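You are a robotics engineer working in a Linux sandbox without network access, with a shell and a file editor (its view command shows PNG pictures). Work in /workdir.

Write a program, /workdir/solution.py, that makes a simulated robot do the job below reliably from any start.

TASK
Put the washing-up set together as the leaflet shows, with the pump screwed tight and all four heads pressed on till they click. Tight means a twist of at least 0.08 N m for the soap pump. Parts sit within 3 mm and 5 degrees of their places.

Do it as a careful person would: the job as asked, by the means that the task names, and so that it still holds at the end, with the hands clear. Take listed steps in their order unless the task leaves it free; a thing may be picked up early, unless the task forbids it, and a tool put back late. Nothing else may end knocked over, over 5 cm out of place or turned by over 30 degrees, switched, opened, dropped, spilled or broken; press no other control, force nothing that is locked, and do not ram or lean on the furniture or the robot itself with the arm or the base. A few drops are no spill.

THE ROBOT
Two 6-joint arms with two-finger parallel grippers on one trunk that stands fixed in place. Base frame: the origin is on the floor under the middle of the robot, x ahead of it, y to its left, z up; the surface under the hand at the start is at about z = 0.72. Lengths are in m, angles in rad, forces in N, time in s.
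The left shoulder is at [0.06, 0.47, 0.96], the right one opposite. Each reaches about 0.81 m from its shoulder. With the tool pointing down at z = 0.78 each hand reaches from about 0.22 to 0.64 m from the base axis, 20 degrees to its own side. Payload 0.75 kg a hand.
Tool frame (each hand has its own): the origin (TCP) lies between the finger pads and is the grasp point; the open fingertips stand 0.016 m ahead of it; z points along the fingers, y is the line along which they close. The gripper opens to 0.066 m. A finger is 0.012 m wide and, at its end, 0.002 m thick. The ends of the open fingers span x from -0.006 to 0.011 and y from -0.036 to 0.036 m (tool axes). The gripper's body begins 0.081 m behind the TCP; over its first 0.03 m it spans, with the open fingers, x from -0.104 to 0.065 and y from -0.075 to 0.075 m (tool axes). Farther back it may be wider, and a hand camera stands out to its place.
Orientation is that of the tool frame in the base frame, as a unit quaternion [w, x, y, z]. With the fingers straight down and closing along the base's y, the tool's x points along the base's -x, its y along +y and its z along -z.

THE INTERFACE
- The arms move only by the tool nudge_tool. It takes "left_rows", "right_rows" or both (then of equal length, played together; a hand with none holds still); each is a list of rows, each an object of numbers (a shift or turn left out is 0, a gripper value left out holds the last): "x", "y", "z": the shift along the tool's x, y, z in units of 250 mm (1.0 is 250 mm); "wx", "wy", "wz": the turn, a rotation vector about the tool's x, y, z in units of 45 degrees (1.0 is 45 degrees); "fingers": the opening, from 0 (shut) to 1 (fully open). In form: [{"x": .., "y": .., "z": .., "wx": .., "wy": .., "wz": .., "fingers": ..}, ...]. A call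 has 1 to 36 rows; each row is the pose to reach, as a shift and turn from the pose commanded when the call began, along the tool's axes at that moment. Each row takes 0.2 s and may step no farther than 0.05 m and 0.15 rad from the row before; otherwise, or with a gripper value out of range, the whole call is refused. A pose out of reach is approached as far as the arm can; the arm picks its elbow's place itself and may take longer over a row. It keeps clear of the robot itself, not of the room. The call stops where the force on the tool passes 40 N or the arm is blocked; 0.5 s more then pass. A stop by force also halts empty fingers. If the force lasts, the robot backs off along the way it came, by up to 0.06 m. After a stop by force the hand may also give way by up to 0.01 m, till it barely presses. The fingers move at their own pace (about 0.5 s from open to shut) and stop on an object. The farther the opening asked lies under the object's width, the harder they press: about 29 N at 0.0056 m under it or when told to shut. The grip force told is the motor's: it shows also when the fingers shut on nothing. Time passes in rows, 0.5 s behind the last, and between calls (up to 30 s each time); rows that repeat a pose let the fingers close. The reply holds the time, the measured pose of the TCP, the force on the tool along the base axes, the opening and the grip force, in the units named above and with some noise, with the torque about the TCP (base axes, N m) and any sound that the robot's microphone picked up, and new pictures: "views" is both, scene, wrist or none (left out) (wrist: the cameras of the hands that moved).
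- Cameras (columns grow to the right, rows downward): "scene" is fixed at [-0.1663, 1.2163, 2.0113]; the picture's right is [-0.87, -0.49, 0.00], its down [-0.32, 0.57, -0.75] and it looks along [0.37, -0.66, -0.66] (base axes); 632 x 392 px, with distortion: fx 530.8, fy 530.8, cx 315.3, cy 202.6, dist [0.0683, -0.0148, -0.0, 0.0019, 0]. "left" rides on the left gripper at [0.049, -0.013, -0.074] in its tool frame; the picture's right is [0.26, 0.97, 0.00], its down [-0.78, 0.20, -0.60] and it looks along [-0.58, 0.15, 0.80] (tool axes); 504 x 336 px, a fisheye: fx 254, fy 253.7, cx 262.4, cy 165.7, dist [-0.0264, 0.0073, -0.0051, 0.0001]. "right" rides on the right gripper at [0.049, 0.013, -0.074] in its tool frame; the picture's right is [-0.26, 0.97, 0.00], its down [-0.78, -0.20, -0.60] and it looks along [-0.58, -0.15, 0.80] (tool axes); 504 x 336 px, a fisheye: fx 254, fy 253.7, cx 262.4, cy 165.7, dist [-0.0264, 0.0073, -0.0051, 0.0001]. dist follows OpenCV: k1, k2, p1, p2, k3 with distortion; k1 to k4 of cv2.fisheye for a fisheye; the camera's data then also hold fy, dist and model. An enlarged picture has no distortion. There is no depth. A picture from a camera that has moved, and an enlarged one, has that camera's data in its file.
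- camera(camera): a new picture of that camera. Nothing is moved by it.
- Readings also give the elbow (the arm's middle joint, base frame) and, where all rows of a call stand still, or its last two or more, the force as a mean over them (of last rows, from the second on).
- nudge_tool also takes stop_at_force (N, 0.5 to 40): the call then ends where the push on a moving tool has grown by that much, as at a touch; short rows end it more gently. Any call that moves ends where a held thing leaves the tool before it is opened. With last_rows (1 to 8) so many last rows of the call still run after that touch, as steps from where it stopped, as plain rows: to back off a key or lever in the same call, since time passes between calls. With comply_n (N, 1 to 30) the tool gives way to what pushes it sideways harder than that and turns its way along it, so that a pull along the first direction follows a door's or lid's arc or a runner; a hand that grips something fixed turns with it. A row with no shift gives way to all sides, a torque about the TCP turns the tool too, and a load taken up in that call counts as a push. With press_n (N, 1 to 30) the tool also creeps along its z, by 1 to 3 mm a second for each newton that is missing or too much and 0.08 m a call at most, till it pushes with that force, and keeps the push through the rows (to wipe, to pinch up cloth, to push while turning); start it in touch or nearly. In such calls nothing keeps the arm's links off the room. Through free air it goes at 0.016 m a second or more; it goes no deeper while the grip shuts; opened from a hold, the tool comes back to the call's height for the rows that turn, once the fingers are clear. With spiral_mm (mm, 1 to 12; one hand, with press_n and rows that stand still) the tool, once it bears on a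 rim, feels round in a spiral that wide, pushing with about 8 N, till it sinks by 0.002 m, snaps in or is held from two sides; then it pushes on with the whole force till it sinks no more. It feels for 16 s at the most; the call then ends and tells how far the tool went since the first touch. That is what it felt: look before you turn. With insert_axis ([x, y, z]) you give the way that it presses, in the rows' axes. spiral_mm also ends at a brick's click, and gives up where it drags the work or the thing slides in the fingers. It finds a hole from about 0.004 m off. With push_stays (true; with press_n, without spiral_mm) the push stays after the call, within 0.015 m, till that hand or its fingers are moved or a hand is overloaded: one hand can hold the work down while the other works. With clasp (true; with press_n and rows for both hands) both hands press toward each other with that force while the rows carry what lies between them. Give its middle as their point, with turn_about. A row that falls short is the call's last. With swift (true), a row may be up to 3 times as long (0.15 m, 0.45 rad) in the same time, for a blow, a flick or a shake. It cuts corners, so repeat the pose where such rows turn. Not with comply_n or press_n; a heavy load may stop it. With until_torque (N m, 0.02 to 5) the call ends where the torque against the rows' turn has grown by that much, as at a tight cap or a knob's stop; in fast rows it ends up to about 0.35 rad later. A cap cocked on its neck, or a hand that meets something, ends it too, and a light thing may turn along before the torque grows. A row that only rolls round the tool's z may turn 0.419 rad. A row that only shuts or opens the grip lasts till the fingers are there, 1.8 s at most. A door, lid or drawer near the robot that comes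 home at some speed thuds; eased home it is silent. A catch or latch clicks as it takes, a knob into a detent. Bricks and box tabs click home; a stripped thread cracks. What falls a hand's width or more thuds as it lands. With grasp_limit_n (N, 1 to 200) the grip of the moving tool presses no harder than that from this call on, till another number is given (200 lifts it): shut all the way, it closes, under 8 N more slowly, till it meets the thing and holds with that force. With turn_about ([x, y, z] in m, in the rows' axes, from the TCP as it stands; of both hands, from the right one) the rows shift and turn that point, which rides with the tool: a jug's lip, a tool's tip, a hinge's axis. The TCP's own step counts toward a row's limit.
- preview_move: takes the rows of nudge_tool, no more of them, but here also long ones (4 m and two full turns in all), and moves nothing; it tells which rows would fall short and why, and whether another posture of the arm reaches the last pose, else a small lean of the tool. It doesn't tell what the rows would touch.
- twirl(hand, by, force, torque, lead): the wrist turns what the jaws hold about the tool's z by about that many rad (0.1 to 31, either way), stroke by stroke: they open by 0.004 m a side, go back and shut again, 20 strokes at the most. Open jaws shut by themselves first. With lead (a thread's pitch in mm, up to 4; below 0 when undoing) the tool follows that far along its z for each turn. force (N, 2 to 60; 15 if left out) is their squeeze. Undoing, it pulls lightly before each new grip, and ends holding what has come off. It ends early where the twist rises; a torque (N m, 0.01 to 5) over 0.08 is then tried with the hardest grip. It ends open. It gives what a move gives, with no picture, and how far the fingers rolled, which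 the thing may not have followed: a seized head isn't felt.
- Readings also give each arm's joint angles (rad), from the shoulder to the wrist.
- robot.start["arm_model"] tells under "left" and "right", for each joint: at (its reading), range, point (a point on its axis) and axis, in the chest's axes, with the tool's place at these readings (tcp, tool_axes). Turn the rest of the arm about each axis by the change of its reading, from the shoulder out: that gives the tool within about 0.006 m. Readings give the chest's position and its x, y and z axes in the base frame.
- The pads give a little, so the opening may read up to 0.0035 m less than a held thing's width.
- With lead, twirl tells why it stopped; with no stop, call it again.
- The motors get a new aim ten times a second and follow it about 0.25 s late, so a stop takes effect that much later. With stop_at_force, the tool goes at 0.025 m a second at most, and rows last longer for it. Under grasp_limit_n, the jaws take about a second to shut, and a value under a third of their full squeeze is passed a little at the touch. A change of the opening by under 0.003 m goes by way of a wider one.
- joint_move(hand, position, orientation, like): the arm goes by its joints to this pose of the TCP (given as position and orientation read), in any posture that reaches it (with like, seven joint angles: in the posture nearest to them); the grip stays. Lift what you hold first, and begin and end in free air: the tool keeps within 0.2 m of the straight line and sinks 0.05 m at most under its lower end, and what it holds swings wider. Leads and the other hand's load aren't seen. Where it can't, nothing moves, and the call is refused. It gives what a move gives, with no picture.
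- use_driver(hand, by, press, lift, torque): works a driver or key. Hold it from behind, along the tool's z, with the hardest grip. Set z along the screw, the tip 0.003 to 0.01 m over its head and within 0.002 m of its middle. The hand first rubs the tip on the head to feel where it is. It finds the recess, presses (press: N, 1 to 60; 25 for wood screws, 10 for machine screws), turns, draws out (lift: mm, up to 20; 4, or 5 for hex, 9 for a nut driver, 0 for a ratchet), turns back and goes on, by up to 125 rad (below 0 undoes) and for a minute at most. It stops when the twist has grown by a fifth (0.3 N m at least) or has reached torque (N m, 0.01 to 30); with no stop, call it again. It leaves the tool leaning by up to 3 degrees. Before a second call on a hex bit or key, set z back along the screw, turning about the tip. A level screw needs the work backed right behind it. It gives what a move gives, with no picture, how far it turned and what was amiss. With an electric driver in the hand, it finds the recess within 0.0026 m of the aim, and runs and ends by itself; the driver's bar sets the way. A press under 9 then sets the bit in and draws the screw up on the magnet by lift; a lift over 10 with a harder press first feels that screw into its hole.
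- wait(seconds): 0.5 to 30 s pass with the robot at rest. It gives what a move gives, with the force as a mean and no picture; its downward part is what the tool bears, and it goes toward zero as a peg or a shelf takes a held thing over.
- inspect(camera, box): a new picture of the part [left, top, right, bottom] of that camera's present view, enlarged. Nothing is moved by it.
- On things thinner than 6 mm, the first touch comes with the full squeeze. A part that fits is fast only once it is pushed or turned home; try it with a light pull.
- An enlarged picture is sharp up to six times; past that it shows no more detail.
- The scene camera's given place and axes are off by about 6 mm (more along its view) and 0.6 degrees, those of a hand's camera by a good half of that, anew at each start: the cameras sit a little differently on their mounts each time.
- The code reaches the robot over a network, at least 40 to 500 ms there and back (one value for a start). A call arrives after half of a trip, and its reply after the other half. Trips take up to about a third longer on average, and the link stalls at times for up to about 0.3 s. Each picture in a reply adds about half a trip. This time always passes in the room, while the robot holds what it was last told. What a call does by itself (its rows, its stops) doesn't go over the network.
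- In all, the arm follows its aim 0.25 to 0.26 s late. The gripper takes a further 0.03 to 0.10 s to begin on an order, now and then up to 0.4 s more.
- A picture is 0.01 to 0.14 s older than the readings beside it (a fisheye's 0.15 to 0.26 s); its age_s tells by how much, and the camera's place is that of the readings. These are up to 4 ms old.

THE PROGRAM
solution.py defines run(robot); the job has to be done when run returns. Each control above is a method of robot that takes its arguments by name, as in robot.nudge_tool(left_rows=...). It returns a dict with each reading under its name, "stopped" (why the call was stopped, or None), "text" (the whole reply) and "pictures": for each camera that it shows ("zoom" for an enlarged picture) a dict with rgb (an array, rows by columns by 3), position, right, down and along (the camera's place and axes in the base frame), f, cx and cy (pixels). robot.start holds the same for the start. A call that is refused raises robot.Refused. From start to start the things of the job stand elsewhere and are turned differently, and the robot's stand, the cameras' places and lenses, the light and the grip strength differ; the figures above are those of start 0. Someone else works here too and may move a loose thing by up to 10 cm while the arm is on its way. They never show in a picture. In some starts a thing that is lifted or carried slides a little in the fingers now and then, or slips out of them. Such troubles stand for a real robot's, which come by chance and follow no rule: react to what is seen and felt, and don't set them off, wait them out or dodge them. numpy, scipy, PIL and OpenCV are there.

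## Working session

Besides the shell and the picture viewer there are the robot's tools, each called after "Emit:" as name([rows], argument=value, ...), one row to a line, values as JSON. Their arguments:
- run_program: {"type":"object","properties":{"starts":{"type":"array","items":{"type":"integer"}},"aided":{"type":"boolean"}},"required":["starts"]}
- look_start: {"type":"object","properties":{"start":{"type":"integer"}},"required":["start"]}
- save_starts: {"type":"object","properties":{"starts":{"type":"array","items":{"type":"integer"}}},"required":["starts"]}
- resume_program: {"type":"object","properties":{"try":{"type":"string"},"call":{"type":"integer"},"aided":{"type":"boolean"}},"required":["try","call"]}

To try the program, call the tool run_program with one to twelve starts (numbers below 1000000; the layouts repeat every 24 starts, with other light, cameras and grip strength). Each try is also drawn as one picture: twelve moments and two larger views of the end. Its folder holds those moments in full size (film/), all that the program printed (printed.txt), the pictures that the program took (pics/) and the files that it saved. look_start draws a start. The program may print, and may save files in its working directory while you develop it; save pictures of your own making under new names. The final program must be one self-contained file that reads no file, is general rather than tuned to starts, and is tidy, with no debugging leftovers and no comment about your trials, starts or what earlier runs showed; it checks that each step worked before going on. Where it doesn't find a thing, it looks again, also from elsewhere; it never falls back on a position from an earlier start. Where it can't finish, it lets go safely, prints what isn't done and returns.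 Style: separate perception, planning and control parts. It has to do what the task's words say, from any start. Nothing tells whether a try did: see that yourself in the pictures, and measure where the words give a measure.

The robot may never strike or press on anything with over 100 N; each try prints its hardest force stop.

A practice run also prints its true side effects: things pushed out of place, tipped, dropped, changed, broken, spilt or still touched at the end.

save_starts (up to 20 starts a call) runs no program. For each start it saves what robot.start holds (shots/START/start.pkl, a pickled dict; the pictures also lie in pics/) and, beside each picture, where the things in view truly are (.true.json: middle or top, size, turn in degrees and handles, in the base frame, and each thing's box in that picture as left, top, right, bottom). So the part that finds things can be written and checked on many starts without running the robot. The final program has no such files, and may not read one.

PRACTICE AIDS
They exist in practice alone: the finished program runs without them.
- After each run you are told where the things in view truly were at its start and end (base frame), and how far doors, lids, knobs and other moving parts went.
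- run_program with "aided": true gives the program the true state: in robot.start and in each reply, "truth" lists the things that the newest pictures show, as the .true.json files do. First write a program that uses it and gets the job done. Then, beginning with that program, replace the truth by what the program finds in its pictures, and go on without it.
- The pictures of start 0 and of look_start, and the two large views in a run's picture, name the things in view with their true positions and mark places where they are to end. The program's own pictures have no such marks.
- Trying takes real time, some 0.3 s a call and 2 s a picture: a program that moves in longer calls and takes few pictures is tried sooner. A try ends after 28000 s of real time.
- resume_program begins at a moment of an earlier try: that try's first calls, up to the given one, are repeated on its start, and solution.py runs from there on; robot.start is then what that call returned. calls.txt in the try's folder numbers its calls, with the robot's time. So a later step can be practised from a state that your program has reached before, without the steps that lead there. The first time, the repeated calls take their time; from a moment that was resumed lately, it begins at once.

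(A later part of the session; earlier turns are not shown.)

Emit:
run_program(starts=[125,126,127,128,129,130,131,132,133,134,135,136])

```text
start 125: the program ran to its end; ended at 1808 s after 1219 calls; force stops 0; side effects: none; picture: runs/058_start125/film.png
truly, at the start (base frame, m): stone sink stand middle [0.562, -0.031, 0.748], turned -66.0 degrees; white sponge holder middle [0.623, 0.421, 0.76], turned 97.0 degrees; green divider middle [0.443, 0.225, 0.768], turned -90.0 degrees; green divider middle [0.502, 0.225, 0.768], turned -90.0 degrees; green soap dispenser middle [0.358, 0.101, 0.77], turned -80.0 degrees; pink sponge block middle [0.364, 0.181, 0.762], turned -80.0 degrees; blue scouring block middle [0.364, 0.376, 0.734], turned -66.0 degrees; teal tipped brush handle middle [0.645, -0.385, 0.784], turned -90.0 degrees; orange tipped brush handle middle [0.645, -0.225, 0.784], turned -90.0 degrees; purple tipped brush handle middle [0.645, -0.305, 0.784], turned -90.0 degrees; soap pump middle [0.37, 0.03, 0.735], turned -32.0 degrees; pump head middle [0.544, 0.134, 0.73], turned 1.0 degrees; teal bottle brush head middle [0.348, -0.076, 0.755], turned -43.0 degrees; orange pot brush head middle [0.457, -0.252, 0.754], turned -153.0 degrees; purple sponge head middle [0.586, -0.362, 0.762], turned -4.0 degrees; beech drying board middle [0.55, 0.295, 0.749], turned -90.0 degrees
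truly, at the end (base frame, m): stone sink stand middle [0.336, -0.007, 0.748], turned -44.0 degrees; white sponge holder middle [0.317, -0.026, 0.763], turned -45.0 degrees; green divider middle [0.337, -0.046, 0.775], turned 45.0 degrees; green divider middle [0.309, -0.018, 0.775], turned -135.0 degrees; green soap dispenser middle [0.29, 0.002, 0.786], turned -44.0 degrees; pink sponge block middle [0.324, -0.032, 0.778], turned -45.0 degrees; blue scouring block middle [0.35, -0.06, 0.778], turned -44.0 degrees; teal tipped brush handle middle [0.321, 0.071, 0.795], turned -53.0 degrees; orange tipped brush handle middle [0.368, 0.026, 0.795], turned -14.0 degrees; purple tipped brush handle middle [0.415, -0.02, 0.795], turned -54.0 degrees; soap pump middle [0.29, 0.002, 0.807], turned -112.0 degrees; pump head middle [0.283, -0.005, 0.864], turned -44.0 degrees; teal bottle brush head middle [0.321, 0.071, 0.875], turned 16.0 degrees; orange pot brush head middle [0.368, 0.026, 0.866], turned -139.0 degrees; purple sponge head middle [0.415, -0.02, 0.873], turned 67.0 degrees; beech drying board middle [0.55, 0.295, 0.749], turned -90.0 degrees
Trouble: the divider 2 does not go all the way down.
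Trouble: the blue block is not where it was.
The washing-up set is put together.

start 126: the program ran to its end; ended at 1570 s after 1023 calls; force stops 0; side effects: none; picture: runs/058_start126/film.png
truly, at the start (base frame, m): stone sink stand middle [0.524, -0.054, 0.748], turned 1.0 degrees; white sponge holder middle [0.703, 0.334, 0.759], turned -11.0 degrees; green divider middle [0.443, 0.225, 0.768], turned -90.0 degrees; green divider middle [0.502, 0.225, 0.768], turned -90.0 degrees; green soap dispenser middle [0.338, 0.282, 0.77], turned -14.0 degrees; pink sponge block middle [0.321, 0.162, 0.762], turned 151.0 degrees; blue scouring block middle [0.43, 0.363, 0.771], turned -141.0 degrees; teal tipped brush handle middle [0.645, -0.385, 0.784], turned -90.0 degrees; orange tipped brush handle middle [0.645, -0.225, 0.784], turned -90.0 degrees; purple tipped brush handle middle [0.645, -0.305, 0.784], turned -90.0 degrees; soap pump middle [0.499, 0.148, 0.735], turned -71.0 degrees; pump head middle [0.465, 0.086, 0.73], turned 165.0 degrees; teal bottle brush head middle [0.423, -0.269, 0.764], turned 70.0 degrees; orange pot brush head middle [0.477, -0.462, 0.745], turned -54.0 degrees; purple sponge head middle [0.371, -0.041, 0.753], turned -68.0 degrees; walnut drying board middle [0.55, -0.305, 0.737], turned -90.0 degrees
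truly, at the end (base frame, m): stone sink stand middle [0.333, 0.02, 0.748], turned 8.0 degrees; white sponge holder middle [0.336, -0.007, 0.763], turned 8.0 degrees; green divider middle [0.325, -0.009, 0.775], turned -82.0 degrees; green divider middle [0.364, -0.004, 0.775], turned -83.0 degrees; green soap dispenser middle [0.298, -0.012, 0.786], turned 7.0 degrees; pink sponge block middle [0.344, -0.006, 0.778], turned -172.0 degrees; blue scouring block middle [0.382, 0.0, 0.778], turned 8.0 degrees; teal tipped brush handle middle [0.263, 0.056, 0.795], turned 6.0 degrees; orange tipped brush handle middle [0.327, 0.065, 0.795], turned -65.0 degrees; purple tipped brush handle middle [0.391, 0.073, 0.795], turned -50.0 degrees; soap pump middle [0.298, -0.012, 0.807], turned -50.0 degrees; pump head middle [0.3, -0.022, 0.864], turned 8.0 degrees; teal bottle brush head middle [0.263, 0.056, 0.875], turned 140.0 degrees; orange pot brush head middle [0.327, 0.065, 0.866], turned 133.0 degrees; purple sponge head middle [0.391, 0.073, 0.873], turned -4.0 degrees; walnut drying board middle [0.55, -0.305, 0.737], turned -90.0 degrees
Trouble: the purple handle does not go all the way down.
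The washing-up set is put together.

start 127: the program ran to its end; ended at 1506 s after 1002 calls; force stops 0; side effects: none; picture: runs/058_start127/film.png
truly, at the start (base frame, m): stone sink stand middle [0.419, -0.053, 0.748], turned -25.0 degrees; white sponge holder middle [0.666, 0.346, 0.76], turned -179.0 degrees; green divider middle [0.443, 0.175, 0.768], turned -90.0 degrees; green divider middle [0.502, 0.175, 0.768], turned -90.0 degrees; green soap dispenser middle [0.328, 0.106, 0.77], turned 160.0 degrees; pink sponge block middle [0.354, 0.27, 0.762], turned 71.0 degrees; blue scouring block middle [0.551, 0.176, 0.771], turned -94.0 degrees; teal tipped brush handle middle [0.645, -0.435, 0.784], turned -90.0 degrees; orange tipped brush handle middle [0.645, -0.275, 0.784], turned -90.0 degrees; purple tipped brush handle middle [0.645, -0.355, 0.784], turned -90.0 degrees; soap pump middle [0.736, 0.28, 0.735], turned 135.0 degrees; pump head middle [0.431, 0.398, 0.729], turned 159.0 degrees; teal bottle brush head middle [0.73, -0.325, 0.755], turned -102.0 degrees; orange pot brush head middle [0.528, -0.338, 0.754], turned -73.0 degrees; purple sponge head middle [0.656, -0.588, 0.753], turned -81.0 degrees; walnut drying board middle [0.55, -0.355, 0.737], turned -90.0 degrees
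truly, at the end (base frame, m): stone sink stand middle [0.336, 0.014, 0.748], turned 6.0 degrees; white sponge holder middle [0.338, -0.013, 0.763], turned 6.0 degrees; green divider middle [0.328, -0.015, 0.775], turned -84.0 degrees; green divider middle [0.366, -0.011, 0.775], turned -84.0 degrees; green soap dispenser middle [0.3, -0.018, 0.786], turned -174.0 degrees; pink sponge block middle [0.347, -0.012, 0.778], turned -174.0 degrees; blue scouring block middle [0.385, -0.008, 0.778], turned 6.0 degrees; teal tipped brush handle middle [0.266, 0.052, 0.795], turned -1.0 degrees; orange tipped brush handle middle [0.331, 0.059, 0.795], turned -61.0 degrees; purple tipped brush handle middle [0.396, 0.066, 0.795], turned -51.0 degrees; soap pump middle [0.3, -0.018, 0.807], turned 26.0 degrees; pump head middle [0.301, -0.028, 0.864], turned 6.0 degrees; teal bottle brush head middle [0.266, 0.052, 0.875], turned -95.0 degrees; orange pot brush head middle [0.331, 0.059, 0.866], turned -59.0 degrees; purple sponge head middle [0.396, 0.066, 0.873], turned 71.0 degrees; walnut drying board middle [0.55, -0.355, 0.737], turned -90.0 degrees
The washing-up set is put together.

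start 128: the program ran to its end; ended at 1437 s after 984 calls; force stops 0; side effects: none; picture: runs/058_start128/film.png
truly, at the start (base frame, m): stone sink stand middle [0.402, -0.087, 0.748], turned -96.0 degrees; white sponge holder middle [0.642, 0.129, 0.76], turned -36.0 degrees; green divider middle [0.493, 0.175, 0.768], turned -90.0 degrees; green divider middle [0.552, 0.175, 0.768], turned -90.0 degrees; green soap dispenser middle [0.706, 0.355, 0.779], turned -59.0 degrees; pink sponge block middle [0.646, 0.461, 0.762], turned 78.0 degrees; blue scouring block middle [0.403, 0.291, 0.734], turned -125.0 degrees; teal tipped brush handle middle [0.695, -0.435, 0.784], turned -90.0 degrees; orange tipped brush handle middle [0.695, -0.275, 0.784], turned -90.0 degrees; purple tipped brush handle middle [0.695, -0.355, 0.784], turned -90.0 degrees; soap pump middle [0.568, 0.017, 0.735], turned -23.0 degrees; pump head middle [0.467, 0.063, 0.73], turned -30.0 degrees; teal bottle brush head middle [0.533, -0.282, 0.764], turned -108.0 degrees; orange pot brush head middle [0.57, -0.531, 0.745], turned -17.0 degrees; purple sponge head middle [0.797, -0.402, 0.753], turned -132.0 degrees; beech drying board middle [0.6, 0.245, 0.749], turned -90.0 degrees
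truly, at the end (base frame, m): stone sink stand middle [0.315, -0.017, 0.748], turned -73.0 degrees; white sponge holder middle [0.289, -0.025, 0.763], turned -74.0 degrees; green divider middle [0.297, -0.052, 0.775], turned -164.0 degrees; green divider middle [0.286, -0.014, 0.775], turned 16.0 degrees; green soap dispenser middle [0.278, 0.012, 0.786], turned -164.0 degrees; pink sponge block middle [0.292, -0.034, 0.778], turned 106.0 degrees; blue scouring block middle [0.303, -0.07, 0.778], turned 106.0 degrees; teal tipped brush handle middle [0.339, 0.058, 0.795], turned -81.0 degrees; orange tipped brush handle middle [0.358, -0.004, 0.795], turned -15.0 degrees; purple tipped brush handle middle [0.377, -0.066, 0.795], turned -53.0 degrees; soap pump middle [0.278, 0.012, 0.807], turned -118.0 degrees; pump head middle [0.268, 0.009, 0.864], turned -74.0 degrees; teal bottle brush head middle [0.339, 0.058, 0.875], turned -29.0 degrees; orange pot brush head middle [0.358, -0.004, 0.866], turned 67.0 degrees; purple sponge head middle [0.378, -0.066, 0.873], turned 59.0 degrees; walnut drying board middle [0.6, -0.355, 0.737], turned -90.0 degrees
The washing-up set is put together.

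start 129: the program ran to its end; ended at 2114 s after 1271 calls; force stops 0; side effects: none; picture: runs/058_start129/film.png
truly, at the start (base frame, m): stone sink stand middle [0.474, -0.071, 0.748], turned 6.0 degrees; white sponge holder middle [0.757, 0.248, 0.758], turned -18.0 degrees; green divider middle [0.492, 0.175, 0.768], turned -90.0 degrees; green divider middle [0.552, 0.175, 0.768], turned -90.0 degrees; green soap dispenser middle [0.354, 0.128, 0.77], turned -145.0 degrees; pink sponge block middle [0.587, 0.306, 0.771], turned 28.0 degrees; blue scouring block middle [0.4, 0.299, 0.734], turned -52.0 degrees; teal tipped brush handle middle [0.695, -0.435, 0.784], turned -90.0 degrees; orange tipped brush handle middle [0.695, -0.275, 0.784], turned -90.0 degrees; purple tipped brush handle middle [0.695, -0.355, 0.784], turned -90.0 degrees; soap pump middle [0.672, 0.364, 0.744], turned -32.0 degrees; pump head middle [0.428, 0.06, 0.73], turned 91.0 degrees; teal bottle brush head middle [0.602, -0.341, 0.764], turned 30.0 degrees; orange pot brush head middle [0.44, -0.275, 0.745], turned 8.0 degrees; purple sponge head middle [0.654, -0.522, 0.753], turned -144.0 degrees; wooden tray middle [0.5, 0.798, 0.737], turned -90.0 degrees
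truly, at the end (base frame, m): stone sink stand middle [0.339, 0.006, 0.748], turned 28.0 degrees; white sponge holder middle [0.35, -0.018, 0.763], turned 27.0 degrees; green divider middle [0.34, -0.023, 0.775], turned -63.0 degrees; green divider middle [0.375, -0.005, 0.775], turned -63.0 degrees; green soap dispenser middle [0.315, -0.034, 0.786], turned 118.0 degrees; pink sponge block middle [0.358, -0.013, 0.778], turned -153.0 degrees; blue scouring block middle [0.392, 0.004, 0.778], turned -153.0 degrees; teal tipped brush handle middle [0.26, 0.016, 0.795], turned -34.0 degrees; orange tipped brush handle middle [0.318, 0.046, 0.795], turned -96.0 degrees; purple tipped brush handle middle [0.375, 0.075, 0.795], turned -52.0 degrees; soap pump middle [0.315, -0.034, 0.807], turned 54.0 degrees; pump head middle [0.32, -0.043, 0.864], turned 30.0 degrees; teal bottle brush head middle [0.261, 0.016, 0.875], turned 86.0 degrees; orange pot brush head middle [0.318, 0.047, 0.866], turned 63.0 degrees; purple sponge head middle [0.375, 0.075, 0.873], turned -89.0 degrees; walnut drying board middle [0.6, -0.355, 0.737], turned -90.0 degrees
Trouble: a move ended early: stopped in row 5 (left hand): the held thing left the tool; the commanded pose is now the measured one.
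Trouble: the dispenser slid in the fingers.
The dispenser sits 2.7 mm and 0.7 degrees from its place.
The washing-up set is put together.

start 130: the program ran to its end; ended at 1668 s after 1026 calls; force stops 0; side effects: none; picture: runs/058_start130/film.png
truly, at the start (base frame, m): stone sink stand middle [0.531, -0.003, 0.748], turned -3.0 degrees; white sponge holder middle [0.56, 0.465, 0.757], turned -88.0 degrees; green divider middle [0.443, 0.225, 0.768], turned -90.0 degrees; green divider middle [0.502, 0.225, 0.768], turned -90.0 degrees; green soap dispenser middle [0.49, 0.09, 0.759], turned -93.0 degrees; pink sponge block middle [0.366, 0.257, 0.734], turned -114.0 degrees; blue scouring block middle [0.295, 0.169, 0.762], turned -101.0 degrees; teal tipped brush handle middle [0.645, -0.385, 0.784], turned -90.0 degrees; orange tipped brush handle middle [0.645, -0.225, 0.784], turned -90.0 degrees; purple tipped brush handle middle [0.645, -0.305, 0.784], turned -90.0 degrees; soap pump middle [0.637, 0.447, 0.735], turned -156.0 degrees; pump head middle [0.579, 0.23, 0.739], turned 63.0 degrees; teal bottle brush head middle [0.38, -0.232, 0.755], turned 30.0 degrees; orange pot brush head middle [0.621, -0.48, 0.745], turned -140.0 degrees; purple sponge head middle [0.524, -0.472, 0.753], turned -114.0 degrees; walnut drying board middle [0.55, -0.305, 0.737], turned -90.0 degrees
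truly, at the end (base frame, m): stone sink stand middle [0.33, 0.014, 0.748], turned -5.0 degrees; white sponge holder middle [0.327, -0.013, 0.763], turned -5.0 degrees; green divider middle [0.355, -0.016, 0.775], turned -95.0 degrees; green divider middle [0.316, -0.011, 0.775], turned -95.0 degrees; green soap dispenser middle [0.288, -0.009, 0.786], turned -6.0 degrees; pink sponge block middle [0.336, -0.014, 0.778], turned -5.0 degrees; blue scouring block middle [0.375, -0.017, 0.778], turned -5.0 degrees; teal tipped brush handle middle [0.27, 0.065, 0.795], turned -6.0 degrees; orange tipped brush handle middle [0.334, 0.059, 0.795], turned -78.0 degrees; purple tipped brush handle middle [0.399, 0.054, 0.795], turned -53.0 degrees; soap pump middle [0.288, -0.009, 0.807], turned -52.0 degrees; pump head middle [0.287, -0.019, 0.864], turned -6.0 degrees; teal bottle brush head middle [0.27, 0.065, 0.875], turned 99.0 degrees; orange pot brush head middle [0.334, 0.059, 0.866], turned -127.0 degrees; purple sponge head middle [0.399, 0.054, 0.873], turned -40.0 degrees; walnut drying board middle [0.55, -0.305, 0.737], turned -90.0 degrees
Trouble: the dispenser is not where it was.
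The washing-up set is put together.

start 131: the program ran to its end; ended at 1953 s after 1058 calls; force stops 0; side effects: none; picture: runs/058_start131/film.png
truly, at the start (base frame, m): stone sink stand middle [0.542, -0.017, 0.748], turned 77.0 degrees; white sponge holder middle [0.715, 0.32, 0.757], turned 116.0 degrees; green divider middle [0.443, 0.225, 0.768], turned -90.0 degrees; green divider middle [0.502, 0.225, 0.768], turned -90.0 degrees; green soap dispenser middle [0.324, 0.325, 0.744], turned 12.0 degrees; pink sponge block middle [0.34, 0.017, 0.762], turned 86.0 degrees; blue scouring block middle [0.412, 0.088, 0.762], turned 86.0 degrees; teal tipped brush handle middle [0.645, -0.385, 0.784], turned -90.0 degrees; orange tipped brush handle middle [0.645, -0.225, 0.784], turned -90.0 degrees; purple tipped brush handle middle [0.645, -0.305, 0.784], turned -90.0 degrees; soap pump middle [0.566, 0.137, 0.734], turned -41.0 degrees; pump head middle [0.577, 0.456, 0.73], turned 15.0 degrees; teal bottle brush head middle [0.626, -0.456, 0.755], turned -179.0 degrees; orange pot brush head middle [0.506, -0.345, 0.754], turned 170.0 degrees; purple sponge head middle [0.433, -0.37, 0.762], turned 104.0 degrees; walnut drying board middle [0.55, -0.305, 0.737], turned -90.0 degrees
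truly, at the end (base frame, m): stone sink stand middle [0.329, 0.031, 0.748], turned 81.0 degrees; white sponge holder middle [0.355, 0.027, 0.763], turned 80.0 degrees; green divider middle [0.353, 0.017, 0.775], turned -10.0 degrees; green divider middle [0.36, 0.054, 0.775], turned -10.0 degrees; green soap dispenser middle [0.349, -0.011, 0.786], turned 80.0 degrees; pink sponge block middle [0.358, 0.036, 0.778], turned 80.0 degrees; blue scouring block middle [0.364, 0.073, 0.778], turned 81.0 degrees; teal tipped brush handle middle [0.274, -0.026, 0.795], turned -44.0 degrees; orange tipped brush handle middle [0.284, 0.038, 0.795], turned -43.0 degrees; purple tipped brush handle middle [0.294, 0.102, 0.795], turned -43.0 degrees; soap pump middle [0.349, -0.011, 0.807], turned -25.0 degrees; pump head middle [0.359, -0.013, 0.864], turned 81.0 degrees; teal bottle brush head middle [0.274, -0.026, 0.875], turned -112.0 degrees; orange pot brush head middle [0.284, 0.038, 0.865], turned -115.0 degrees; purple sponge head middle [0.295, 0.103, 0.873], turned -127.0 degrees; beech drying board middle [0.55, 0.295, 0.749], turned -90.0 degrees
Trouble: the pump head slid in the fingers.
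The washing-up set is put together.

start 132: the program ran to its end; ended at 1893 s after 1121 calls; force stops 0; side effects: none; picture: runs/058_start132/film.png
truly, at the start (base frame, m): stone sink stand middle [0.453, -0.134, 0.748], turned -81.0 degrees; white sponge holder middle [0.635, 0.225, 0.76], turned -94.0 degrees; green divider middle [0.493, 0.125, 0.768], turned -90.0 degrees; green divider middle [0.552, 0.125, 0.768], turned -90.0 degrees; green soap dispenser middle [0.542, 0.398, 0.744], turned 159.0 degrees; pink sponge block middle [0.327, 0.189, 0.762], turned 87.0 degrees; blue scouring block middle [0.481, 0.244, 0.771], turned 102.0 degrees; teal tipped brush handle middle [0.695, -0.485, 0.784], turned -90.0 degrees; orange tipped brush handle middle [0.695, -0.325, 0.784], turned -90.0 degrees; purple tipped brush handle middle [0.695, -0.405, 0.784], turned -90.0 degrees; soap pump middle [0.415, 0.13, 0.735], turned -113.0 degrees; pump head middle [0.442, 0.068, 0.73], turned 5.0 degrees; teal bottle brush head middle [0.461, -0.318, 0.764], turned -52.0 degrees; orange pot brush head middle [0.598, -0.317, 0.754], turned 91.0 degrees; purple sponge head middle [0.755, -0.526, 0.753], turned -102.0 degrees; walnut drying board middle [0.6, -0.405, 0.737], turned -90.0 degrees
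truly, at the end (base frame, m): stone sink stand middle [0.355, 0.015, 0.748], turned -55.0 degrees; white sponge holder middle [0.332, 0.0, 0.763], turned -56.0 degrees; green divider middle [0.348, -0.023, 0.775], turned -146.0 degrees; green divider middle [0.326, 0.009, 0.775], turned -146.0 degrees; green soap dispenser middle [0.31, 0.032, 0.786], turned 34.0 degrees; pink sponge block middle [0.336, -0.006, 0.778], turned 124.0 degrees; blue scouring block middle [0.358, -0.038, 0.778], turned 124.0 degrees; teal tipped brush handle middle [0.355, 0.093, 0.795], turned -37.0 degrees; orange tipped brush handle middle [0.392, 0.04, 0.795], turned -14.0 degrees; purple tipped brush handle middle [0.429, -0.013, 0.795], turned -51.0 degrees; soap pump middle [0.31, 0.032, 0.807], turned -35.0 degrees; pump head middle [0.301, 0.026, 0.864], turned -56.0 degrees; teal bottle brush head middle [0.355, 0.093, 0.875], turned -76.0 degrees; orange pot brush head middle [0.392, 0.04, 0.865], turned 139.0 degrees; purple sponge head middle [0.429, -0.013, 0.873], turned -59.0 degrees; walnut drying board middle [0.6, -0.405, 0.737], turned -90.0 degrees
The washing-up set is put together.

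start 133: the program ran to its end; ended at 1890 s after 1070 calls; force stops 0; side effects: none; picture: runs/058_start133/film.png
truly, at the start (base frame, m): stone sink stand middle [0.547, 0.009, 0.748], turned 93.0 degrees; white sponge holder middle [0.704, 0.371, 0.757], turned -92.0 degrees; green divider middle [0.443, 0.225, 0.768], turned -90.0 degrees; green divider middle [0.502, 0.225, 0.768], turned -90.0 degrees; green soap dispenser middle [0.495, 0.391, 0.779], turned 118.0 degrees; pink sponge block middle [0.619, 0.361, 0.771], turned -43.0 degrees; blue scouring block middle [0.416, 0.098, 0.762], turned -110.0 degrees; teal tipped brush handle middle [0.645, -0.385, 0.784], turned -90.0 degrees; orange tipped brush handle middle [0.645, -0.225, 0.784], turned -90.0 degrees; purple tipped brush handle middle [0.645, -0.305, 0.784], turned -90.0 degrees; soap pump middle [0.347, 0.123, 0.735], turned -84.0 degrees; pump head middle [0.608, 0.233, 0.739], turned 51.0 degrees; teal bottle brush head middle [0.319, -0.362, 0.738], turned 94.0 degrees; orange pot brush head middle [0.506, -0.34, 0.754], turned -27.0 degrees; purple sponge head middle [0.383, -0.132, 0.753], turned -173.0 degrees; beech drying board middle [0.55, 0.295, 0.749], turned -90.0 degrees
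truly, at the end (base frame, m): stone sink stand middle [0.298, 0.043, 0.748], turned 101.0 degrees; white sponge holder middle [0.325, 0.048, 0.763], turned 101.0 degrees; green divider middle [0.326, 0.037, 0.775], turned 11.0 degrees; green divider middle [0.32, 0.076, 0.775], turned 10.0 degrees; green soap dispenser middle [0.333, 0.011, 0.786], turned 11.0 degrees; pink sponge block middle [0.323, 0.056, 0.778], turned -79.0 degrees; blue scouring block middle [0.316, 0.096, 0.778], turned -79.0 degrees; teal tipped brush handle middle [0.267, -0.029, 0.795], turned -37.0 degrees; orange tipped brush handle middle [0.254, 0.034, 0.795], turned -44.0 degrees; purple tipped brush handle middle [0.242, 0.098, 0.795], turned -31.0 degrees; soap pump middle [0.333, 0.011, 0.807], turned -30.0 degrees; pump head middle [0.343, 0.013, 0.864], turned 101.0 degrees; teal bottle brush head middle [0.267, -0.029, 0.875], turned 29.0 degrees; orange pot brush head middle [0.254, 0.034, 0.866], turned 32.0 degrees; purple sponge head middle [0.242, 0.098, 0.873], turned -174.0 degrees; walnut drying board middle [0.55, -0.305, 0.737], turned -90.0 degrees
The washing-up set is put together.

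start 134: the program ran to its end; ended at 1770 s after 1176 calls; force stops 0; side effects: none; picture: runs/058_start134/film.png
truly, at the start (base frame, m): stone sink stand middle [0.41, -0.148, 0.748], turned -12.0 degrees; white sponge holder middle [0.605, 0.14, 0.76], turned 53.0 degrees; green divider middle [0.443, 0.125, 0.768], turned -90.0 degrees; green divider middle [0.502, 0.125, 0.768], turned -90.0 degrees; green soap dispenser middle [0.562, 0.317, 0.779], turned 138.0 degrees; pink sponge block middle [0.715, 0.189, 0.762], turned -79.0 degrees; blue scouring block middle [0.351, 0.141, 0.734], turned 10.0 degrees; teal tipped brush handle middle [0.645, -0.485, 0.784], turned -90.0 degrees; orange tipped brush handle middle [0.645, -0.325, 0.784], turned -90.0 degrees; purple tipped brush handle middle [0.645, -0.405, 0.784], turned -90.0 degrees; soap pump middle [0.48, 0.047, 0.739], turned 52.0 degrees; pump head middle [0.374, 0.312, 0.73], turned 36.0 degrees; teal bottle brush head middle [0.57, -0.216, 0.755], turned 113.0 degrees; orange pot brush head middle [0.624, -0.568, 0.745], turned -105.0 degrees; purple sponge head middle [0.456, -0.3, 0.762], turned 11.0 degrees; walnut drying board middle [0.55, -0.405, 0.737], turned -90.0 degrees
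truly, at the end (base frame, m): stone sink stand middle [0.342, -0.04, 0.748], turned 20.0 degrees; white sponge holder middle [0.351, -0.066, 0.763], turned 19.0 degrees; green divider middle [0.34, -0.07, 0.775], turned -71.0 degrees; green divider middle [0.377, -0.056, 0.775], turned -71.0 degrees; green soap dispenser middle [0.314, -0.079, 0.786], turned 109.0 degrees; pink sponge block middle [0.359, -0.064, 0.778], turned -161.0 degrees; blue scouring block middle [0.395, -0.052, 0.778], turned -161.0 degrees; teal tipped brush handle middle [0.266, -0.02, 0.795], turned -34.0 degrees; orange tipped brush handle middle [0.327, 0.003, 0.795], turned -38.0 degrees; purple tipped brush handle middle [0.388, 0.024, 0.795], turned -41.0 degrees; soap pump middle [0.314, -0.079, 0.807], turned 79.0 degrees; pump head middle [0.317, -0.089, 0.864], turned 19.0 degrees; teal bottle brush head middle [0.266, -0.019, 0.875], turned 148.0 degrees; orange pot brush head middle [0.327, 0.003, 0.865], turned -21.0 degrees; purple sponge head middle [0.388, 0.024, 0.873], turned 66.0 degrees; walnut drying board middle [0.55, -0.405, 0.737], turned -90.0 degrees
Trouble: a move ended early: stopped in row 6 (right hand): the held thing left the tool; the commanded pose is now the measured one.
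The washing-up set is put together.

start 135: the program ran to its end; ended at 1790 s after 1067 calls; force stops 0; side effects: none; picture: runs/058_start135/film.png
truly, at the start (base frame, m): stone sink stand middle [0.532, 0.007, 0.748], turned -94.0 degrees; white sponge holder middle [0.748, 0.304, 0.756], turned 31.0 degrees; green divider middle [0.442, 0.225, 0.768], turned -90.0 degrees; green divider middle [0.502, 0.225, 0.768], turned -90.0 degrees; green soap dispenser middle [0.601, 0.418, 0.779], turned -109.0 degrees; pink sponge block middle [0.296, 0.214, 0.762], turned 84.0 degrees; blue scouring block middle [0.448, 0.362, 0.771], turned 12.0 degrees; teal tipped brush handle middle [0.645, -0.385, 0.784], turned -90.0 degrees; orange tipped brush handle middle [0.645, -0.225, 0.784], turned -90.0 degrees; purple tipped brush handle middle [0.645, -0.305, 0.784], turned -90.0 degrees; soap pump middle [0.541, 0.467, 0.736], turned -158.0 degrees; pump head middle [0.409, 0.047, 0.73], turned -3.0 degrees; teal bottle brush head middle [0.347, -0.072, 0.755], turned -73.0 degrees; orange pot brush head middle [0.57, -0.339, 0.754], turned 90.0 degrees; purple sponge head middle [0.427, -0.334, 0.762], turned -158.0 degrees; beech drying board middle [0.55, 0.295, 0.749], turned -90.0 degrees
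truly, at the end (base frame, m): stone sink stand middle [0.307, 0.004, 0.748], turned -88.0 degrees; white sponge holder middle [0.281, 0.004, 0.763], turned -88.0 degrees; green divider middle [0.281, 0.015, 0.775], turned 2.0 degrees; green divider middle [0.282, -0.024, 0.775], turned 2.0 degrees; green soap dispenser middle [0.28, 0.042, 0.786], turned -178.0 degrees; pink sponge block middle [0.282, -0.004, 0.778], turned 92.0 degrees; blue scouring block middle [0.283, -0.043, 0.778], turned -88.0 degrees; teal tipped brush handle middle [0.35, 0.071, 0.795], turned -17.0 degrees; orange tipped brush handle middle [0.352, 0.005, 0.795], turned -56.0 degrees; purple tipped brush handle middle [0.354, -0.059, 0.795], turned -45.0 degrees; soap pump middle [0.28, 0.042, 0.807], turned -152.0 degrees; pump head middle [0.27, 0.042, 0.864], turned -88.0 degrees; teal bottle brush head middle [0.35, 0.071, 0.875], turned -130.0 degrees; orange pot brush head middle [0.352, 0.005, 0.865], turned 138.0 degrees; purple sponge head middle [0.354, -0.059, 0.873], turned -98.0 degrees; walnut drying board middle [0.55, -0.305, 0.737], turned -90.0 degrees
Trouble: the pump head is not where it was.
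The washing-up set is put together.

start 136: the program ran to its end; ended at 1743 s after 1009 calls; force stops 0; side effects: none; picture: runs/058_start136/film.png
truly, at the start (base frame, m): stone sink stand middle [0.527, -0.004, 0.748], turned -136.0 degrees; white sponge holder middle [0.656, 0.417, 0.76], turned -111.0 degrees; green divider middle [0.443, 0.225, 0.768], turned -90.0 degrees; green divider middle [0.502, 0.225, 0.768], turned -90.0 degrees; green soap dispenser middle [0.481, 0.479, 0.77], turned 137.0 degrees; pink sponge block middle [0.663, 0.298, 0.771], turned 165.0 degrees; blue scouring block middle [0.334, 0.208, 0.762], turned -106.0 degrees; teal tipped brush handle middle [0.645, -0.385, 0.784], turned -90.0 degrees; orange tipped brush handle middle [0.645, -0.225, 0.784], turned -90.0 degrees; purple tipped brush handle middle [0.645, -0.305, 0.784], turned -90.0 degrees; soap pump middle [0.37, 0.314, 0.735], turned 23.0 degrees; pump head middle [0.562, 0.408, 0.739], turned 89.0 degrees; teal bottle brush head middle [0.429, -0.377, 0.764], turned 141.0 degrees; orange pot brush head middle [0.513, -0.229, 0.754], turned 128.0 degrees; purple sponge head middle [0.475, -0.466, 0.753], turned -147.0 degrees; beech drying board middle [0.55, 0.295, 0.749], turned -90.0 degrees
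truly, at the end (base frame, m): stone sink stand middle [0.341, -0.01, 0.748], turned -149.0 degrees; white sponge holder middle [0.328, 0.013, 0.763], turned -149.0 degrees; green divider middle [0.338, 0.019, 0.775], turned -59.0 degrees; green divider middle [0.305, 0.0, 0.775], turned -59.0 degrees; green soap dispenser middle [0.362, 0.034, 0.786], turned -149.0 degrees; pink sponge block middle [0.321, 0.01, 0.778], turned -149.0 degrees; blue scouring block middle [0.287, -0.01, 0.778], turned -149.0 degrees; teal tipped brush handle middle [0.42, -0.015, 0.795], turned -51.0 degrees; orange tipped brush handle middle [0.364, -0.049, 0.795], turned -56.0 degrees; purple tipped brush handle middle [0.308, -0.082, 0.795], turned -22.0 degrees; soap pump middle [0.362, 0.034, 0.807], turned -26.0 degrees; pump head middle [0.357, 0.043, 0.864], turned -150.0 degrees; teal bottle brush head middle [0.42, -0.015, 0.875], turned -145.0 degrees; orange pot brush head middle [0.364, -0.048, 0.866], turned 140.0 degrees; purple sponge head middle [0.309, -0.081, 0.873], turned -100.0 degrees; beech drying board middle [0.55, 0.295, 0.749], turned -90.0 degrees
Trouble: the holder does not go all the way down.
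The washing-up set is put together.
```

```bash
cd /workdir && cat dev/sc2.py; python dev/sc2.py <<'EOF'
125: 336 -7 -44,317 -26,337 -46,309 -18,290 2,324 -32,350 -60,283 -5,321 71,368 26,415 -20
126: 333 20 8,336 -7,325 -9,364 -4,298 -12,344 -6,382 0,300 -22,263 56,327 65,391 73
127: 336 14 6,338 -13,328 -15,366 -11,300 -18,347 -12,385 -8,301 -28,266 52,331 59,396 66
128: 315 -17 -73,289 -25,297 -52,286 -14,278 12,292 -34,303 -70,268 9,339 58,358 -4,378 -66
129: 339 6 28,350 -18,340 -23,375 -5,315 -34,358 -13,392 4,320 -43,261 16,318 47,375 75
130: 330 14 -5,327 -13,355 -16,316 -11,288 -9,336 -14,375 -17,287 -19,270 65,334 59,399 54
131: 329 31 81,355 27,353 17,360 54,349 -11,358 36,364 73,359 -13,274 -26,284 38,295 103
132: 355 15 -55,332 0,348 -23,326 9,310 32,336 -6,358 -38,301 26,355 93,392 40,429 -13
133: 298 43 101,325 48,326 37,320 76,333 11,323 56,316 96,343 13,267 -29,254 34,242 98
134: 342 -40 20,351 -66,340 -70,377 -56,314 -79,359 -64,395 -52,317 -89,266 -19,327 3,388 24
135: 307 4 -88,281 4,281 15,282 -24,280 42,282 -4,283 -43,270 42,350 71,352 5,354 -59
136: 341 -10 -149,328 13,338 19,305 0,362 34,321 10,287 -10,357 43,420 -15,364 -48,309 -81
EOF
```

```text
# score compact end poses from stdin: start: stand, holder, div, div, disp, pink, blue, pumphead (x y yaw each), teal, orange, purple heads (x y)
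import sys,numpy as np
N=['holder','div','div','disp','pink','blue','phead','teal','orange','purple']
G={'holder':[(0,-27,0,360)],'div':[(-11,-27,90,180),(28,-27,90,180)],'disp':[(-39,-27,0,90)],'pink':[(8.5,-27,0,180)],'blue':[(47.5,-27,0,180)],'phead':[(-39,-37.4,0,360)],'teal':[(-65,45,0,0)],'orange':[(0,45,0,0)],'purple':[(65,45,0,0)]}
for l in sys.stdin:
    s,r=l.split(':');v=[list(map(float,p.split())) for p in r.split(',')];S=v[0];a=np.radians(S[2]);R=np.array([[np.cos(a),np.sin(a)],[-np.sin(a),np.cos(a)]]);o=[]
    for n,t in zip(N,v[1:]):
        p=R@(np.array(t[:2])-S[:2]);o.append(min((np.linalg.norm(p-g[:2]),abs((t[2]-S[2]-g[2]+g[3]/2)%g[3]-g[3]/2) if g[3] else 0,n) for g in G[n]))
    print(s,' | '.join(f'{e[2]} {e[0]:.1f}' for e in sorted(o)[::-1][:3]),'| angle',max(e[1] for e in o))
Traceback (most recent call last):
  File "/workdir/dev/sc2.py", line 8, in <module>
    p=R@(np.array(t[:2])-S[:2]);o.append(min((np.linalg.norm(p-g[:2]),abs((t[2]-S[2]-g[2]+g[3]/2)%g[3]-g[3]/2) if g[3] else 0,n) for g in G[n]))
                                         ~~~^^^^^^^^^^^^^^^^^^^^^^^^^^^^^^^^^^^^^^^^^^^^^^^^^^^^^^^^^^^^^^^^^^^^^^^^^^^^^^^^^^^^^^^^^^^^^^^^^^^
  File "/workdir/dev/sc2.py", line 8, in <genexpr>
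    p=R@(np.array(t[:2])-S[:2]);o.append(min((np.linalg.norm(p-g[:2]),abs((t[2]-S[2]-g[2]+g[3]/2)%g[3]-g[3]/2) if g[3] else 0,n) for g in G[n]))
                                                                           ~^^^
IndexError: list index out of range
```

View /workdir/runs/058_start129/film.png

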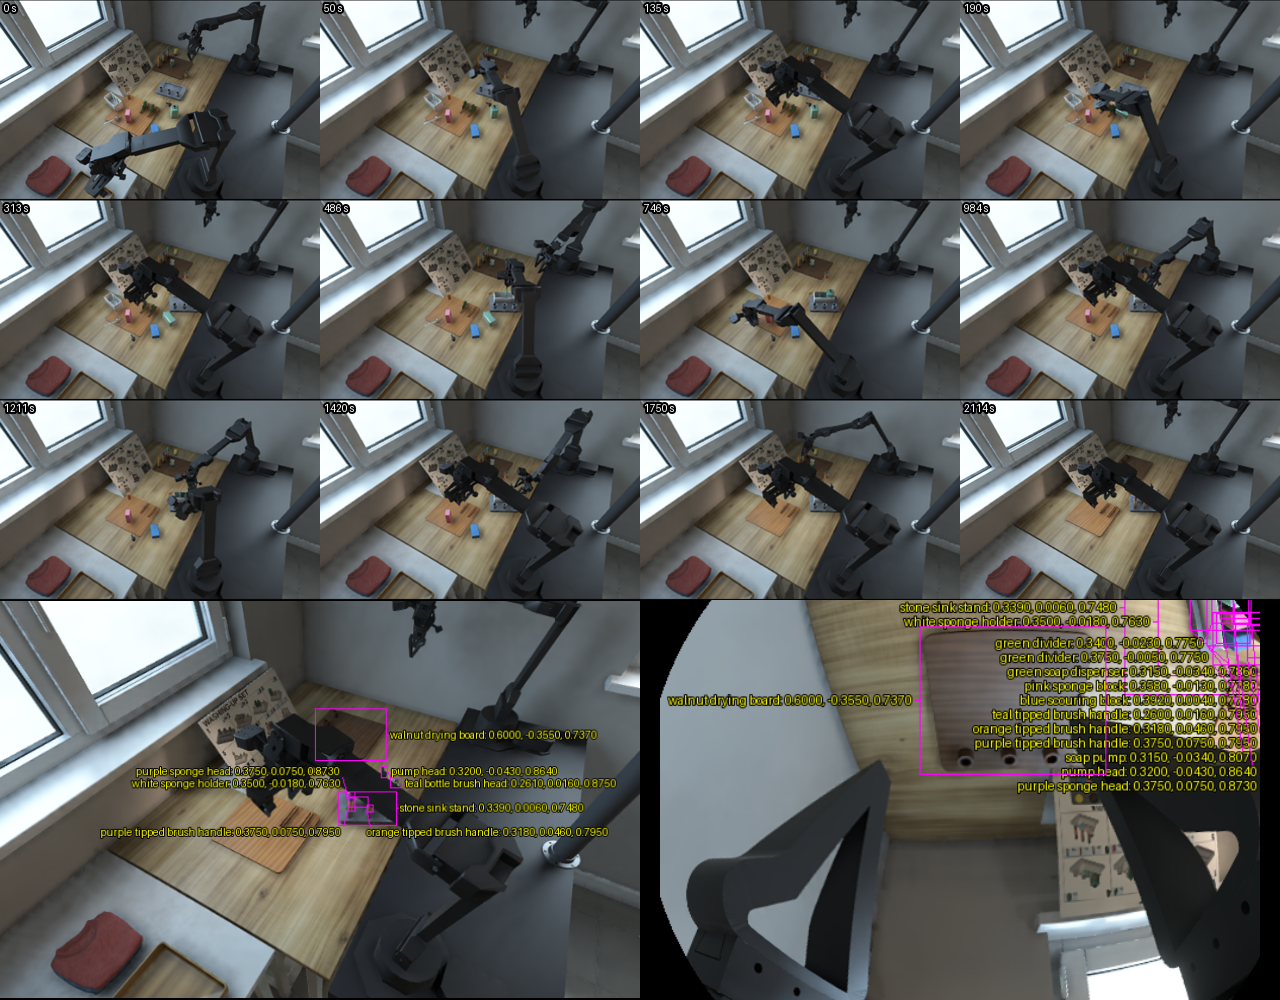

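```bash
cd /workdir && python dev/sc2.py <<'EOF'
125: 336 -7 -44,317 -26 -45,337 -46 45,309 -18 -135,290 2 -44,324 -32 -45,350 -60 -44,283 -5 -44,321 71,368 26,415 -20
126: 333 20 8,336 -7 8,325 -9 -82,364 -4 -83,298 -12 7,344 -6 -172,382 0 8,300 -22 8,263 56,327 65,391 73
127: 336 14 6,338 -13 6,328 -15 -84,366 -11 -84,300 -18 -174,347 -12 -174,385 -8 6,301 -28 6,266 52,331 59,396 66
128: 315 -17 -73,289 -25 -74,297 -52 -164,286 -14 16,278 12 -164,292 -34 106,303 -70 106,268 9 -74,339 58,358 -4,378 -66
129: 339 6 28,350 -18 27,340 -23 -63,375 -5 -63,315 -34 118,358 -13 -153,392 4 -153,320 -43 30,261 16,318 47,375 75
130: 330 14 -5,327 -13 -5,355 -16 -95,316 -11 -95,288 -9 -6,336 -14 -5,375 -17 -5,287 -19 -6,270 65,334 59,399 54
131: 329 31 81,355 27 80,353 17 -10,360 54 -10,349 -11 80,358 36 80,364 73 81,359 -13 81,274 -26,284 38,295 103
132: 355 15 -55,332 0 -56,348 -23 -146,326 9 -146,310 32 34,336 -6 124,358 -38 124,301 26 -56,355 93,392 40,429 -13
133: 298 43 101,325 48 101,326 37 11,320 76 10,333 11 11,323 56 -79,316 96 -79,343 13 101,267 -29,254 34,242 98
134: 342 -40 20,351 -66 19,340 -70 -71,377 -56 -71,314 -79 109,359 -64 -161,395 -52 -161,317 -89 19,266 -19,327 3,388 24
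135: 307 4 -88,281 4 -88,281 15 2,282 -24 2,280 42 -178,282 -4 92,283 -43 -88,270 42 -88,350 71,352 5,354 -59
136: 341 -10 -149,328 13 -149,338 19 -59,305 0 -59,362 34 -149,321 10 -149,287 -10 -149,357 43 -150,420 -15,364 -48,309 -81
EOF
cmp solution.py runs/058_start129/solution.py && echo same
```

```text
125 phead 2.1 | disp 1.6 | blue 1.5 | angle 1.0
126 blue 1.8 | div 1.3 | pink 1.3 | angle 1.0
127 div 1.3 | disp 1.1 | blue 1.1 | angle 0.0
128 pink 1.0 | purple 1.0 | div 0.5 | angle 1.0
129 phead 3.2 | disp 3.1 | div 2.0 | angle 2.0
130 phead 1.2 | div 1.2 | teal 1.0 | angle 1.0
131 div 1.4 | pink 1.3 | blue 1.1 | angle 1.0
132 blue 2.5 | pink 2.3 | teal 1.1 | angle 1.0
133 disp 1.5 | phead 1.4 | blue 1.3 | angle 1.0
134 blue 3.0 | pink 1.6 | phead 1.3 | angle 1.0
135 pink 2.2 | blue 1.9 | phead 1.8 | angle 0.0
136 div 2.3 | phead 2.0 | pink 1.7 | angle 1.0
same
```

```bash
cd /workdir && sed -n '/def seated_pose/,/def table_middle/p' src/g_world.py | head -50; cat src/n_fitting.py | sed -n 1,191p
```

```text
    def seated_pose(self, seat):
        """Where the part is to be; one that sits on the round pump faces as the holder does."""
        below = self.pose(seat.on)
        if seat.on is PUMP:
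            below = pose(rot_between(UP, below[:3, 2]) @ rot_z(yaw_of(self.pose(HOLDER))), below[:3, 3])
        return below @ pose(rot_z(seat.turn * DEG), np.array(seat.place) * MM)

    def misfit(self, seat):
        """How far a part's middle is from its place, and by what angle it is turned from it."""
        at = self.pose(seat.part)
        goal = seat.part.nearest_like(self.seated_pose(seat), at)
        return norm(apply(goal, seat.part.shape.middle) - self.middle(seat.part)), norm(twist_between(at, goal)[3:])

    def put(self, part, local, covariance, parent=None):
        self.belief.place(part.name, parent, local, covariance)
        self.known.add(part)

    def settle(self, seat, height=0.0):
        """A part that is let go in its seat stands upright there; only a loose one can be off the middle."""
        local, loose = inverse(self.pose(seat.on)) @ self.pose(seat.part), seat.joint == "loose"
        place = np.array(seat.place) * MM + UP * height
        if loose:
            place[:2] = local[:2, 3]
        play = 1.5 if loose else 0.3
        self.put(seat.part, pose(rot_between(local[:3, 2], UP) @ local[:3, :3], place),
                 spread((play, play, 0.3 if loose else 1.2), (0.4, 0.4, 2.5)), seat.on.name)

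    def relabel(self, part, at):
        """Take the part to have another of the poses that look the same."""
        node = self.belief.nodes[part.name]
        node.local = node.local @ inverse(self.pose(part)) @ at

    def in_seat(self, seat):
        return seat.part in self.known and self.belief.nodes[seat.part.name].parent == seat.on.name

    def forget(self, part):
        """The part is no longer where it was; its old place is kept as a hint for the search."""
        self.belief.attach(part.name, None)
        self.known.discard(part)

    def jump(self, part):
        """How a part may have moved unseen: slid between the fingertips, or been nudged where it stands."""
        side = self.holder_of(part)
        if part is STAND:
            return spread((2, 2, 0.05), (0.02, 0.02, 2))
        if self.belief.nodes[part.name].parent == HOLDER.name:
            return spread((2, 2, 0.7), (0.3, 0.3, 4))
        if side is None:
            return spread(2, 3)
        pinch = self.tool(side) @ shift(*PINCH_POINT)


class Fitter:
    """Lowers held parts into their seats, feeling by the arm's lag whether they catch."""

    FEELING = ((0, 0), (0, 0), (1, 0), (-1, 0), (0, 1), (0, -1))

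    def __init__(self, world, eyes, motion, scout, hands):
        self.world, self.eyes, self.motion, self.scout, self.hands = world, eyes, motion, scout, hands

    def track(self, side, goal, end=0.0):
        """The way on which the held part comes down to a pose, led by the point of its axis at this height."""
        part, hold = self.world.held[side], self.hands.grasp_of(side).hold
        home = part.nearest_like(goal, self.world.pose(part)) @ hold
        return Track(side, home, goal[:3, 2], apply(inverse(hold), UP * end))

    def set_down(self, side, at):
        """Put the held part on the table; by touch alone if it is not clear how it sits in the fingers."""
        part = self.world.held[side]
        self.motion.park(OTHER[side])
        height = 30 * MM if self.eyes.look(side, part)[0] else 80 * MM
        self.motion.travel({side: shift(z=height) @ at @ self.hands.grasp_of(side).hold})
        step = 10 * MM if self.eyes.look(side, part)[0] else 4 * MM
        track = replace(self.track(side, at), axis=UP)
        if self.motion.advance(track, 5 * MM, step):
            self.motion.advance(track, -40 * MM, 3 * MM)
        self.hands.let_go(side)

    def insert(self, side, seat, at):
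        """Bring the held part over its seat and put it in."""
        self.motion.park(OTHER[side])
        self.motion.travel({side: shift(z=seat.hover) @ at @ self.hands.grasp_of(side).hold})
        self._sight(side, seat)
        clicks = self.motion.clicks
        for ledge in seat.ledges:
            self._pass_ledge(side, seat, ledge)
        if seat.joint == "click":
            self._press(side, seat, clicks)
        elif seat.joint == "loose":
            self._bed(side, seat)
        self._release(side, seat)

    def adjust(self, side, seat):
        """Centre a part that has been gripped in its seat."""
        self.motion.line(side, self.track(side, self.world.seated_pose(seat)).at(3 * MM))
        self.motion.learn(side)
        self._sight(side, seat)
        self._bed(side, seat)
        self._release(side, seat)

    def _sight(self, side, seat):
        """Let the other hand's camera measure the held part against its seat, and stay there to watch."""
        world = self.world
        self.hands.check_hold(side)
        for part in (seat.on, seat.part):
            world.belief.loosen(part.name, 0.1 * world.jump(part))
        home = self.track(side, world.seated_pose(seat)).home
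        seen = self.scout.watch(OTHER[side], seat, [home, home @ shift(z=-self.hands.grasps[side].back)])
        if seen.min() < 1:
            raise Trouble(f"the {(seat.on, seat.part)[seen.argmin()].name} is not seen where it should be")

    def _look_again(self, side, seat):
        self.hands.check_hold(side)
        self.eyes.look(OTHER[side], seat.on, seat.part, focus=self.scout.joint_of(seat))

    def _pass_ledge(self, side, seat, ledge):
        world, motion, through = self.world, self.motion, max(ledge - 4, seat.proud + 0.3) * MM
        entered = (ledge - 1.5) * MM if seat.joint == "click" else through + 1.5 * MM
        for offset in self.FEELING:
            goal = world.seated_pose(seat) @ shift(*np.multiply(offset, seat.play * MM))
            track = self.track(side, goal, (seat.ledges[0] - ledge) * MM)
            motion.advance(track, (ledge + 5) * MM, 12 * MM)
            motion.centre(track, (ledge + 3) * MM, (0.6 + 0.3 * seat.play) * MM)
            passed = motion.advance(track, through, 3 * MM) or motion.height(track) < entered
            if passed or self._wedged(side, seat, track):
                return
        raise Trouble(f"the {seat.part.name} does not go in")

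    def _wedged(self, side, seat, track):
        """Lift a part that has caught. If what it goes on comes along, the part has entered it and goes back down."""
        world, motion = self.world, self.motion
        height, below = motion.height(track), replace(world.belief.nodes[seat.on.name])
        motion.relax(side)
        motion.rise(side, 10 * MM)
        self._look_again(side, seat)
        if (world.belief.nodes[seat.on.name].local - below.local)[2, 3] < 5 * MM:
            return False
        motion.advance(track, height, 4 * MM)
        world.put(seat.on, below.local, spread(0.7, 0.7), below.parent)
        return True

    def _bed(self, side, seat):
        """Lower a loose part that has entered its seat the rest of the way, and centre it there."""
        world, motion = self.world, self.motion
        motion.advance(self.track(side, world.seated_pose(seat)), 8 * MM, 12 * MM)
        self._look_again(side, seat)
        track = self.track(side, world.seated_pose(seat))
        if seat.roomy:
            motion.advance(track, 4 * MM, 4 * MM)
            motion.centre(track, 2.5 * MM, 0.7 * MM, 14)
        else:
            motion.centre(track, 5 * MM, 1 * MM, 4 * (seat.play > 1))
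            motion.advance(track, 0.3 * MM, 3 * MM)
        if motion.height(track) > (7 if seat.roomy else 3.5) * MM:
            raise Trouble(f"the {seat.part.name} does not go all the way down")

    def _press(self, side, seat, clicks):
        """Push harder and harder till a click is heard, and then once more."""
        world, motion, arm, servo = self.world, self.motion, ARMS[side], self.motion.servos[side]
        track = self.track(side, world.seated_pose(seat))
        motion.advance(track, 0, 3 * MM)
        for force in (4, 9, 14, 19, 24):
            clicked = motion.clicks > clicks
            servo.push = arm.jacobian(world.joints[side], track.point).T @ (-force * track.axis) / arm.STIFFNESS
            motion.play({side: [servo.wanted] * 2})
            if clicked:
                break
        motion.relax(side)
        if motion.clicks == clicks:
            raise Trouble(f"the {seat.part.name} does not click")

    def _release(self, side, seat):
        self.world.settle(seat, seat.proud * MM if seat.joint == "screw" else 0.0)
        self.hands.let_go(side)


class Screwer:
    """Screws the pump on by its collar, from straight above, in strokes of the wrist."""

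    GRASP = Grasp(shift(z=COLLAR_EDGE + 21.5 * MM) @ pose(rot_y(np.pi)), 31 * MM, 50 * MM, 0, True)
    LEAD = 3 * MM / (2 * np.pi)
    FIRST_ROLL, STROKE = -2.6, 5.3
    SNUG, TIGHT = 0.08, 0.19            # N m beyond the wrist's own friction
    SQUEEZES = (20, 20, 20, 22, 25, 29, 29, 29)

    def __init__(self, world, eyes, motion, hands):
        self.world, self.eyes, self.motion, self.hands = world, eyes, motion, hands

    def plan(self):
        return GraspPlanner(self.world, PUMP, self.world.pose(PUMP), 0, grasps=lambda _: [self.GRASP]).picking(0, False)

    def screw(self, seat, step):
        world, side = self.world, step.side
        self.hands.reach_as_planned(PUMP, step)
        for squeeze in self.SQUEEZES:
            self._wind_back(side)
            turned, tight = self._stroke(side, squeeze)
            self.motion.relax(side)
            self.motion.grip(side, self.GRASP.opening)
            height = (world.pose(PUMP) - world.seated_pose(seat))[2, 3] - self.LEAD * turned
            world.belief.loosen(DISPENSER.name, spread((1.5, 1.5, 0), (0, 0, 6)))
            world.settle(seat, max(height, 0))
            if tight:
                return self.hands.let_go(side)
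        raise Trouble("the pump does not get tight")

    def _joints(self, side, height, roll):
        """The joints with the tool so much higher, and the wrist at this angle."""
        joints = self.world.joints_for(side, shift(z=height) @ self.world.tool(side))
        return np.r_[joints[:5], roll * ARMS[side].sign]

    def _wind_back(self, side):
        world, motion = self.world, self.motion
        motion.rise(side, 10 * MM)
        motion.swing(side, self._joints(side, 0, self.FIRST_ROLL - 0.12))
        motion.learn(side)
        if not all(self.eyes.look(side, DISPENSER, PUMP)):
            raise Trouble("the pump is not on the dispenser")
        tool = world.tool(side)
        home = pose(rot_between(tool[:3, 2], -UP) @ tool[:3, :3], (world.pose(PUMP) @ self.GRASP.hold)[:3, 3])
        track = Track(side, home, UP, PINCH_POINT * UP)
        motion.centre(track, 4 * MM, 1 * MM, 3)
        motion.advance(track, 0.5 * MM, 5 * MM)
        motion.relax(side)

    def _stroke(self, side, squeeze):
        """Grip and turn as far as the wrist goes, slowly once the pump is snug; tells how far, and if it is tight."""
        motion = self.motion
        first, last = (self._joints(side, -self.LEAD * turn, self.FIRST_ROLL + turn) for turn in (0, self.STROKE))
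        motion.swing(side, first)
        idle, start = motion.reply[f"{side}_moment"][2], self.world.tool(side)
        motion.grip(side, 0, 6, grasp_limit_n=squeeze)
        if not self.hands.grips(side):
            raise Trouble("the fingers did not get hold of the pump")
        turned = twist = drift = 0.0
        while turned < self.STROKE and twist < self.TIGHT and drift < 4.5 * MM:
            turned = min(turned + (0.08 if twist > self.SNUG or turned < 0.2 else 0.32), self.STROKE)
            motion.swing(side, first + (last - first) * turned / self.STROKE)
            twist = motion.reply[f"{side}_moment"][2] - idle
            drift = norm(motion.miss(side, start, PINCH_POINT * UP)[:2])
        return turned, twist >= self.TIGHT
```

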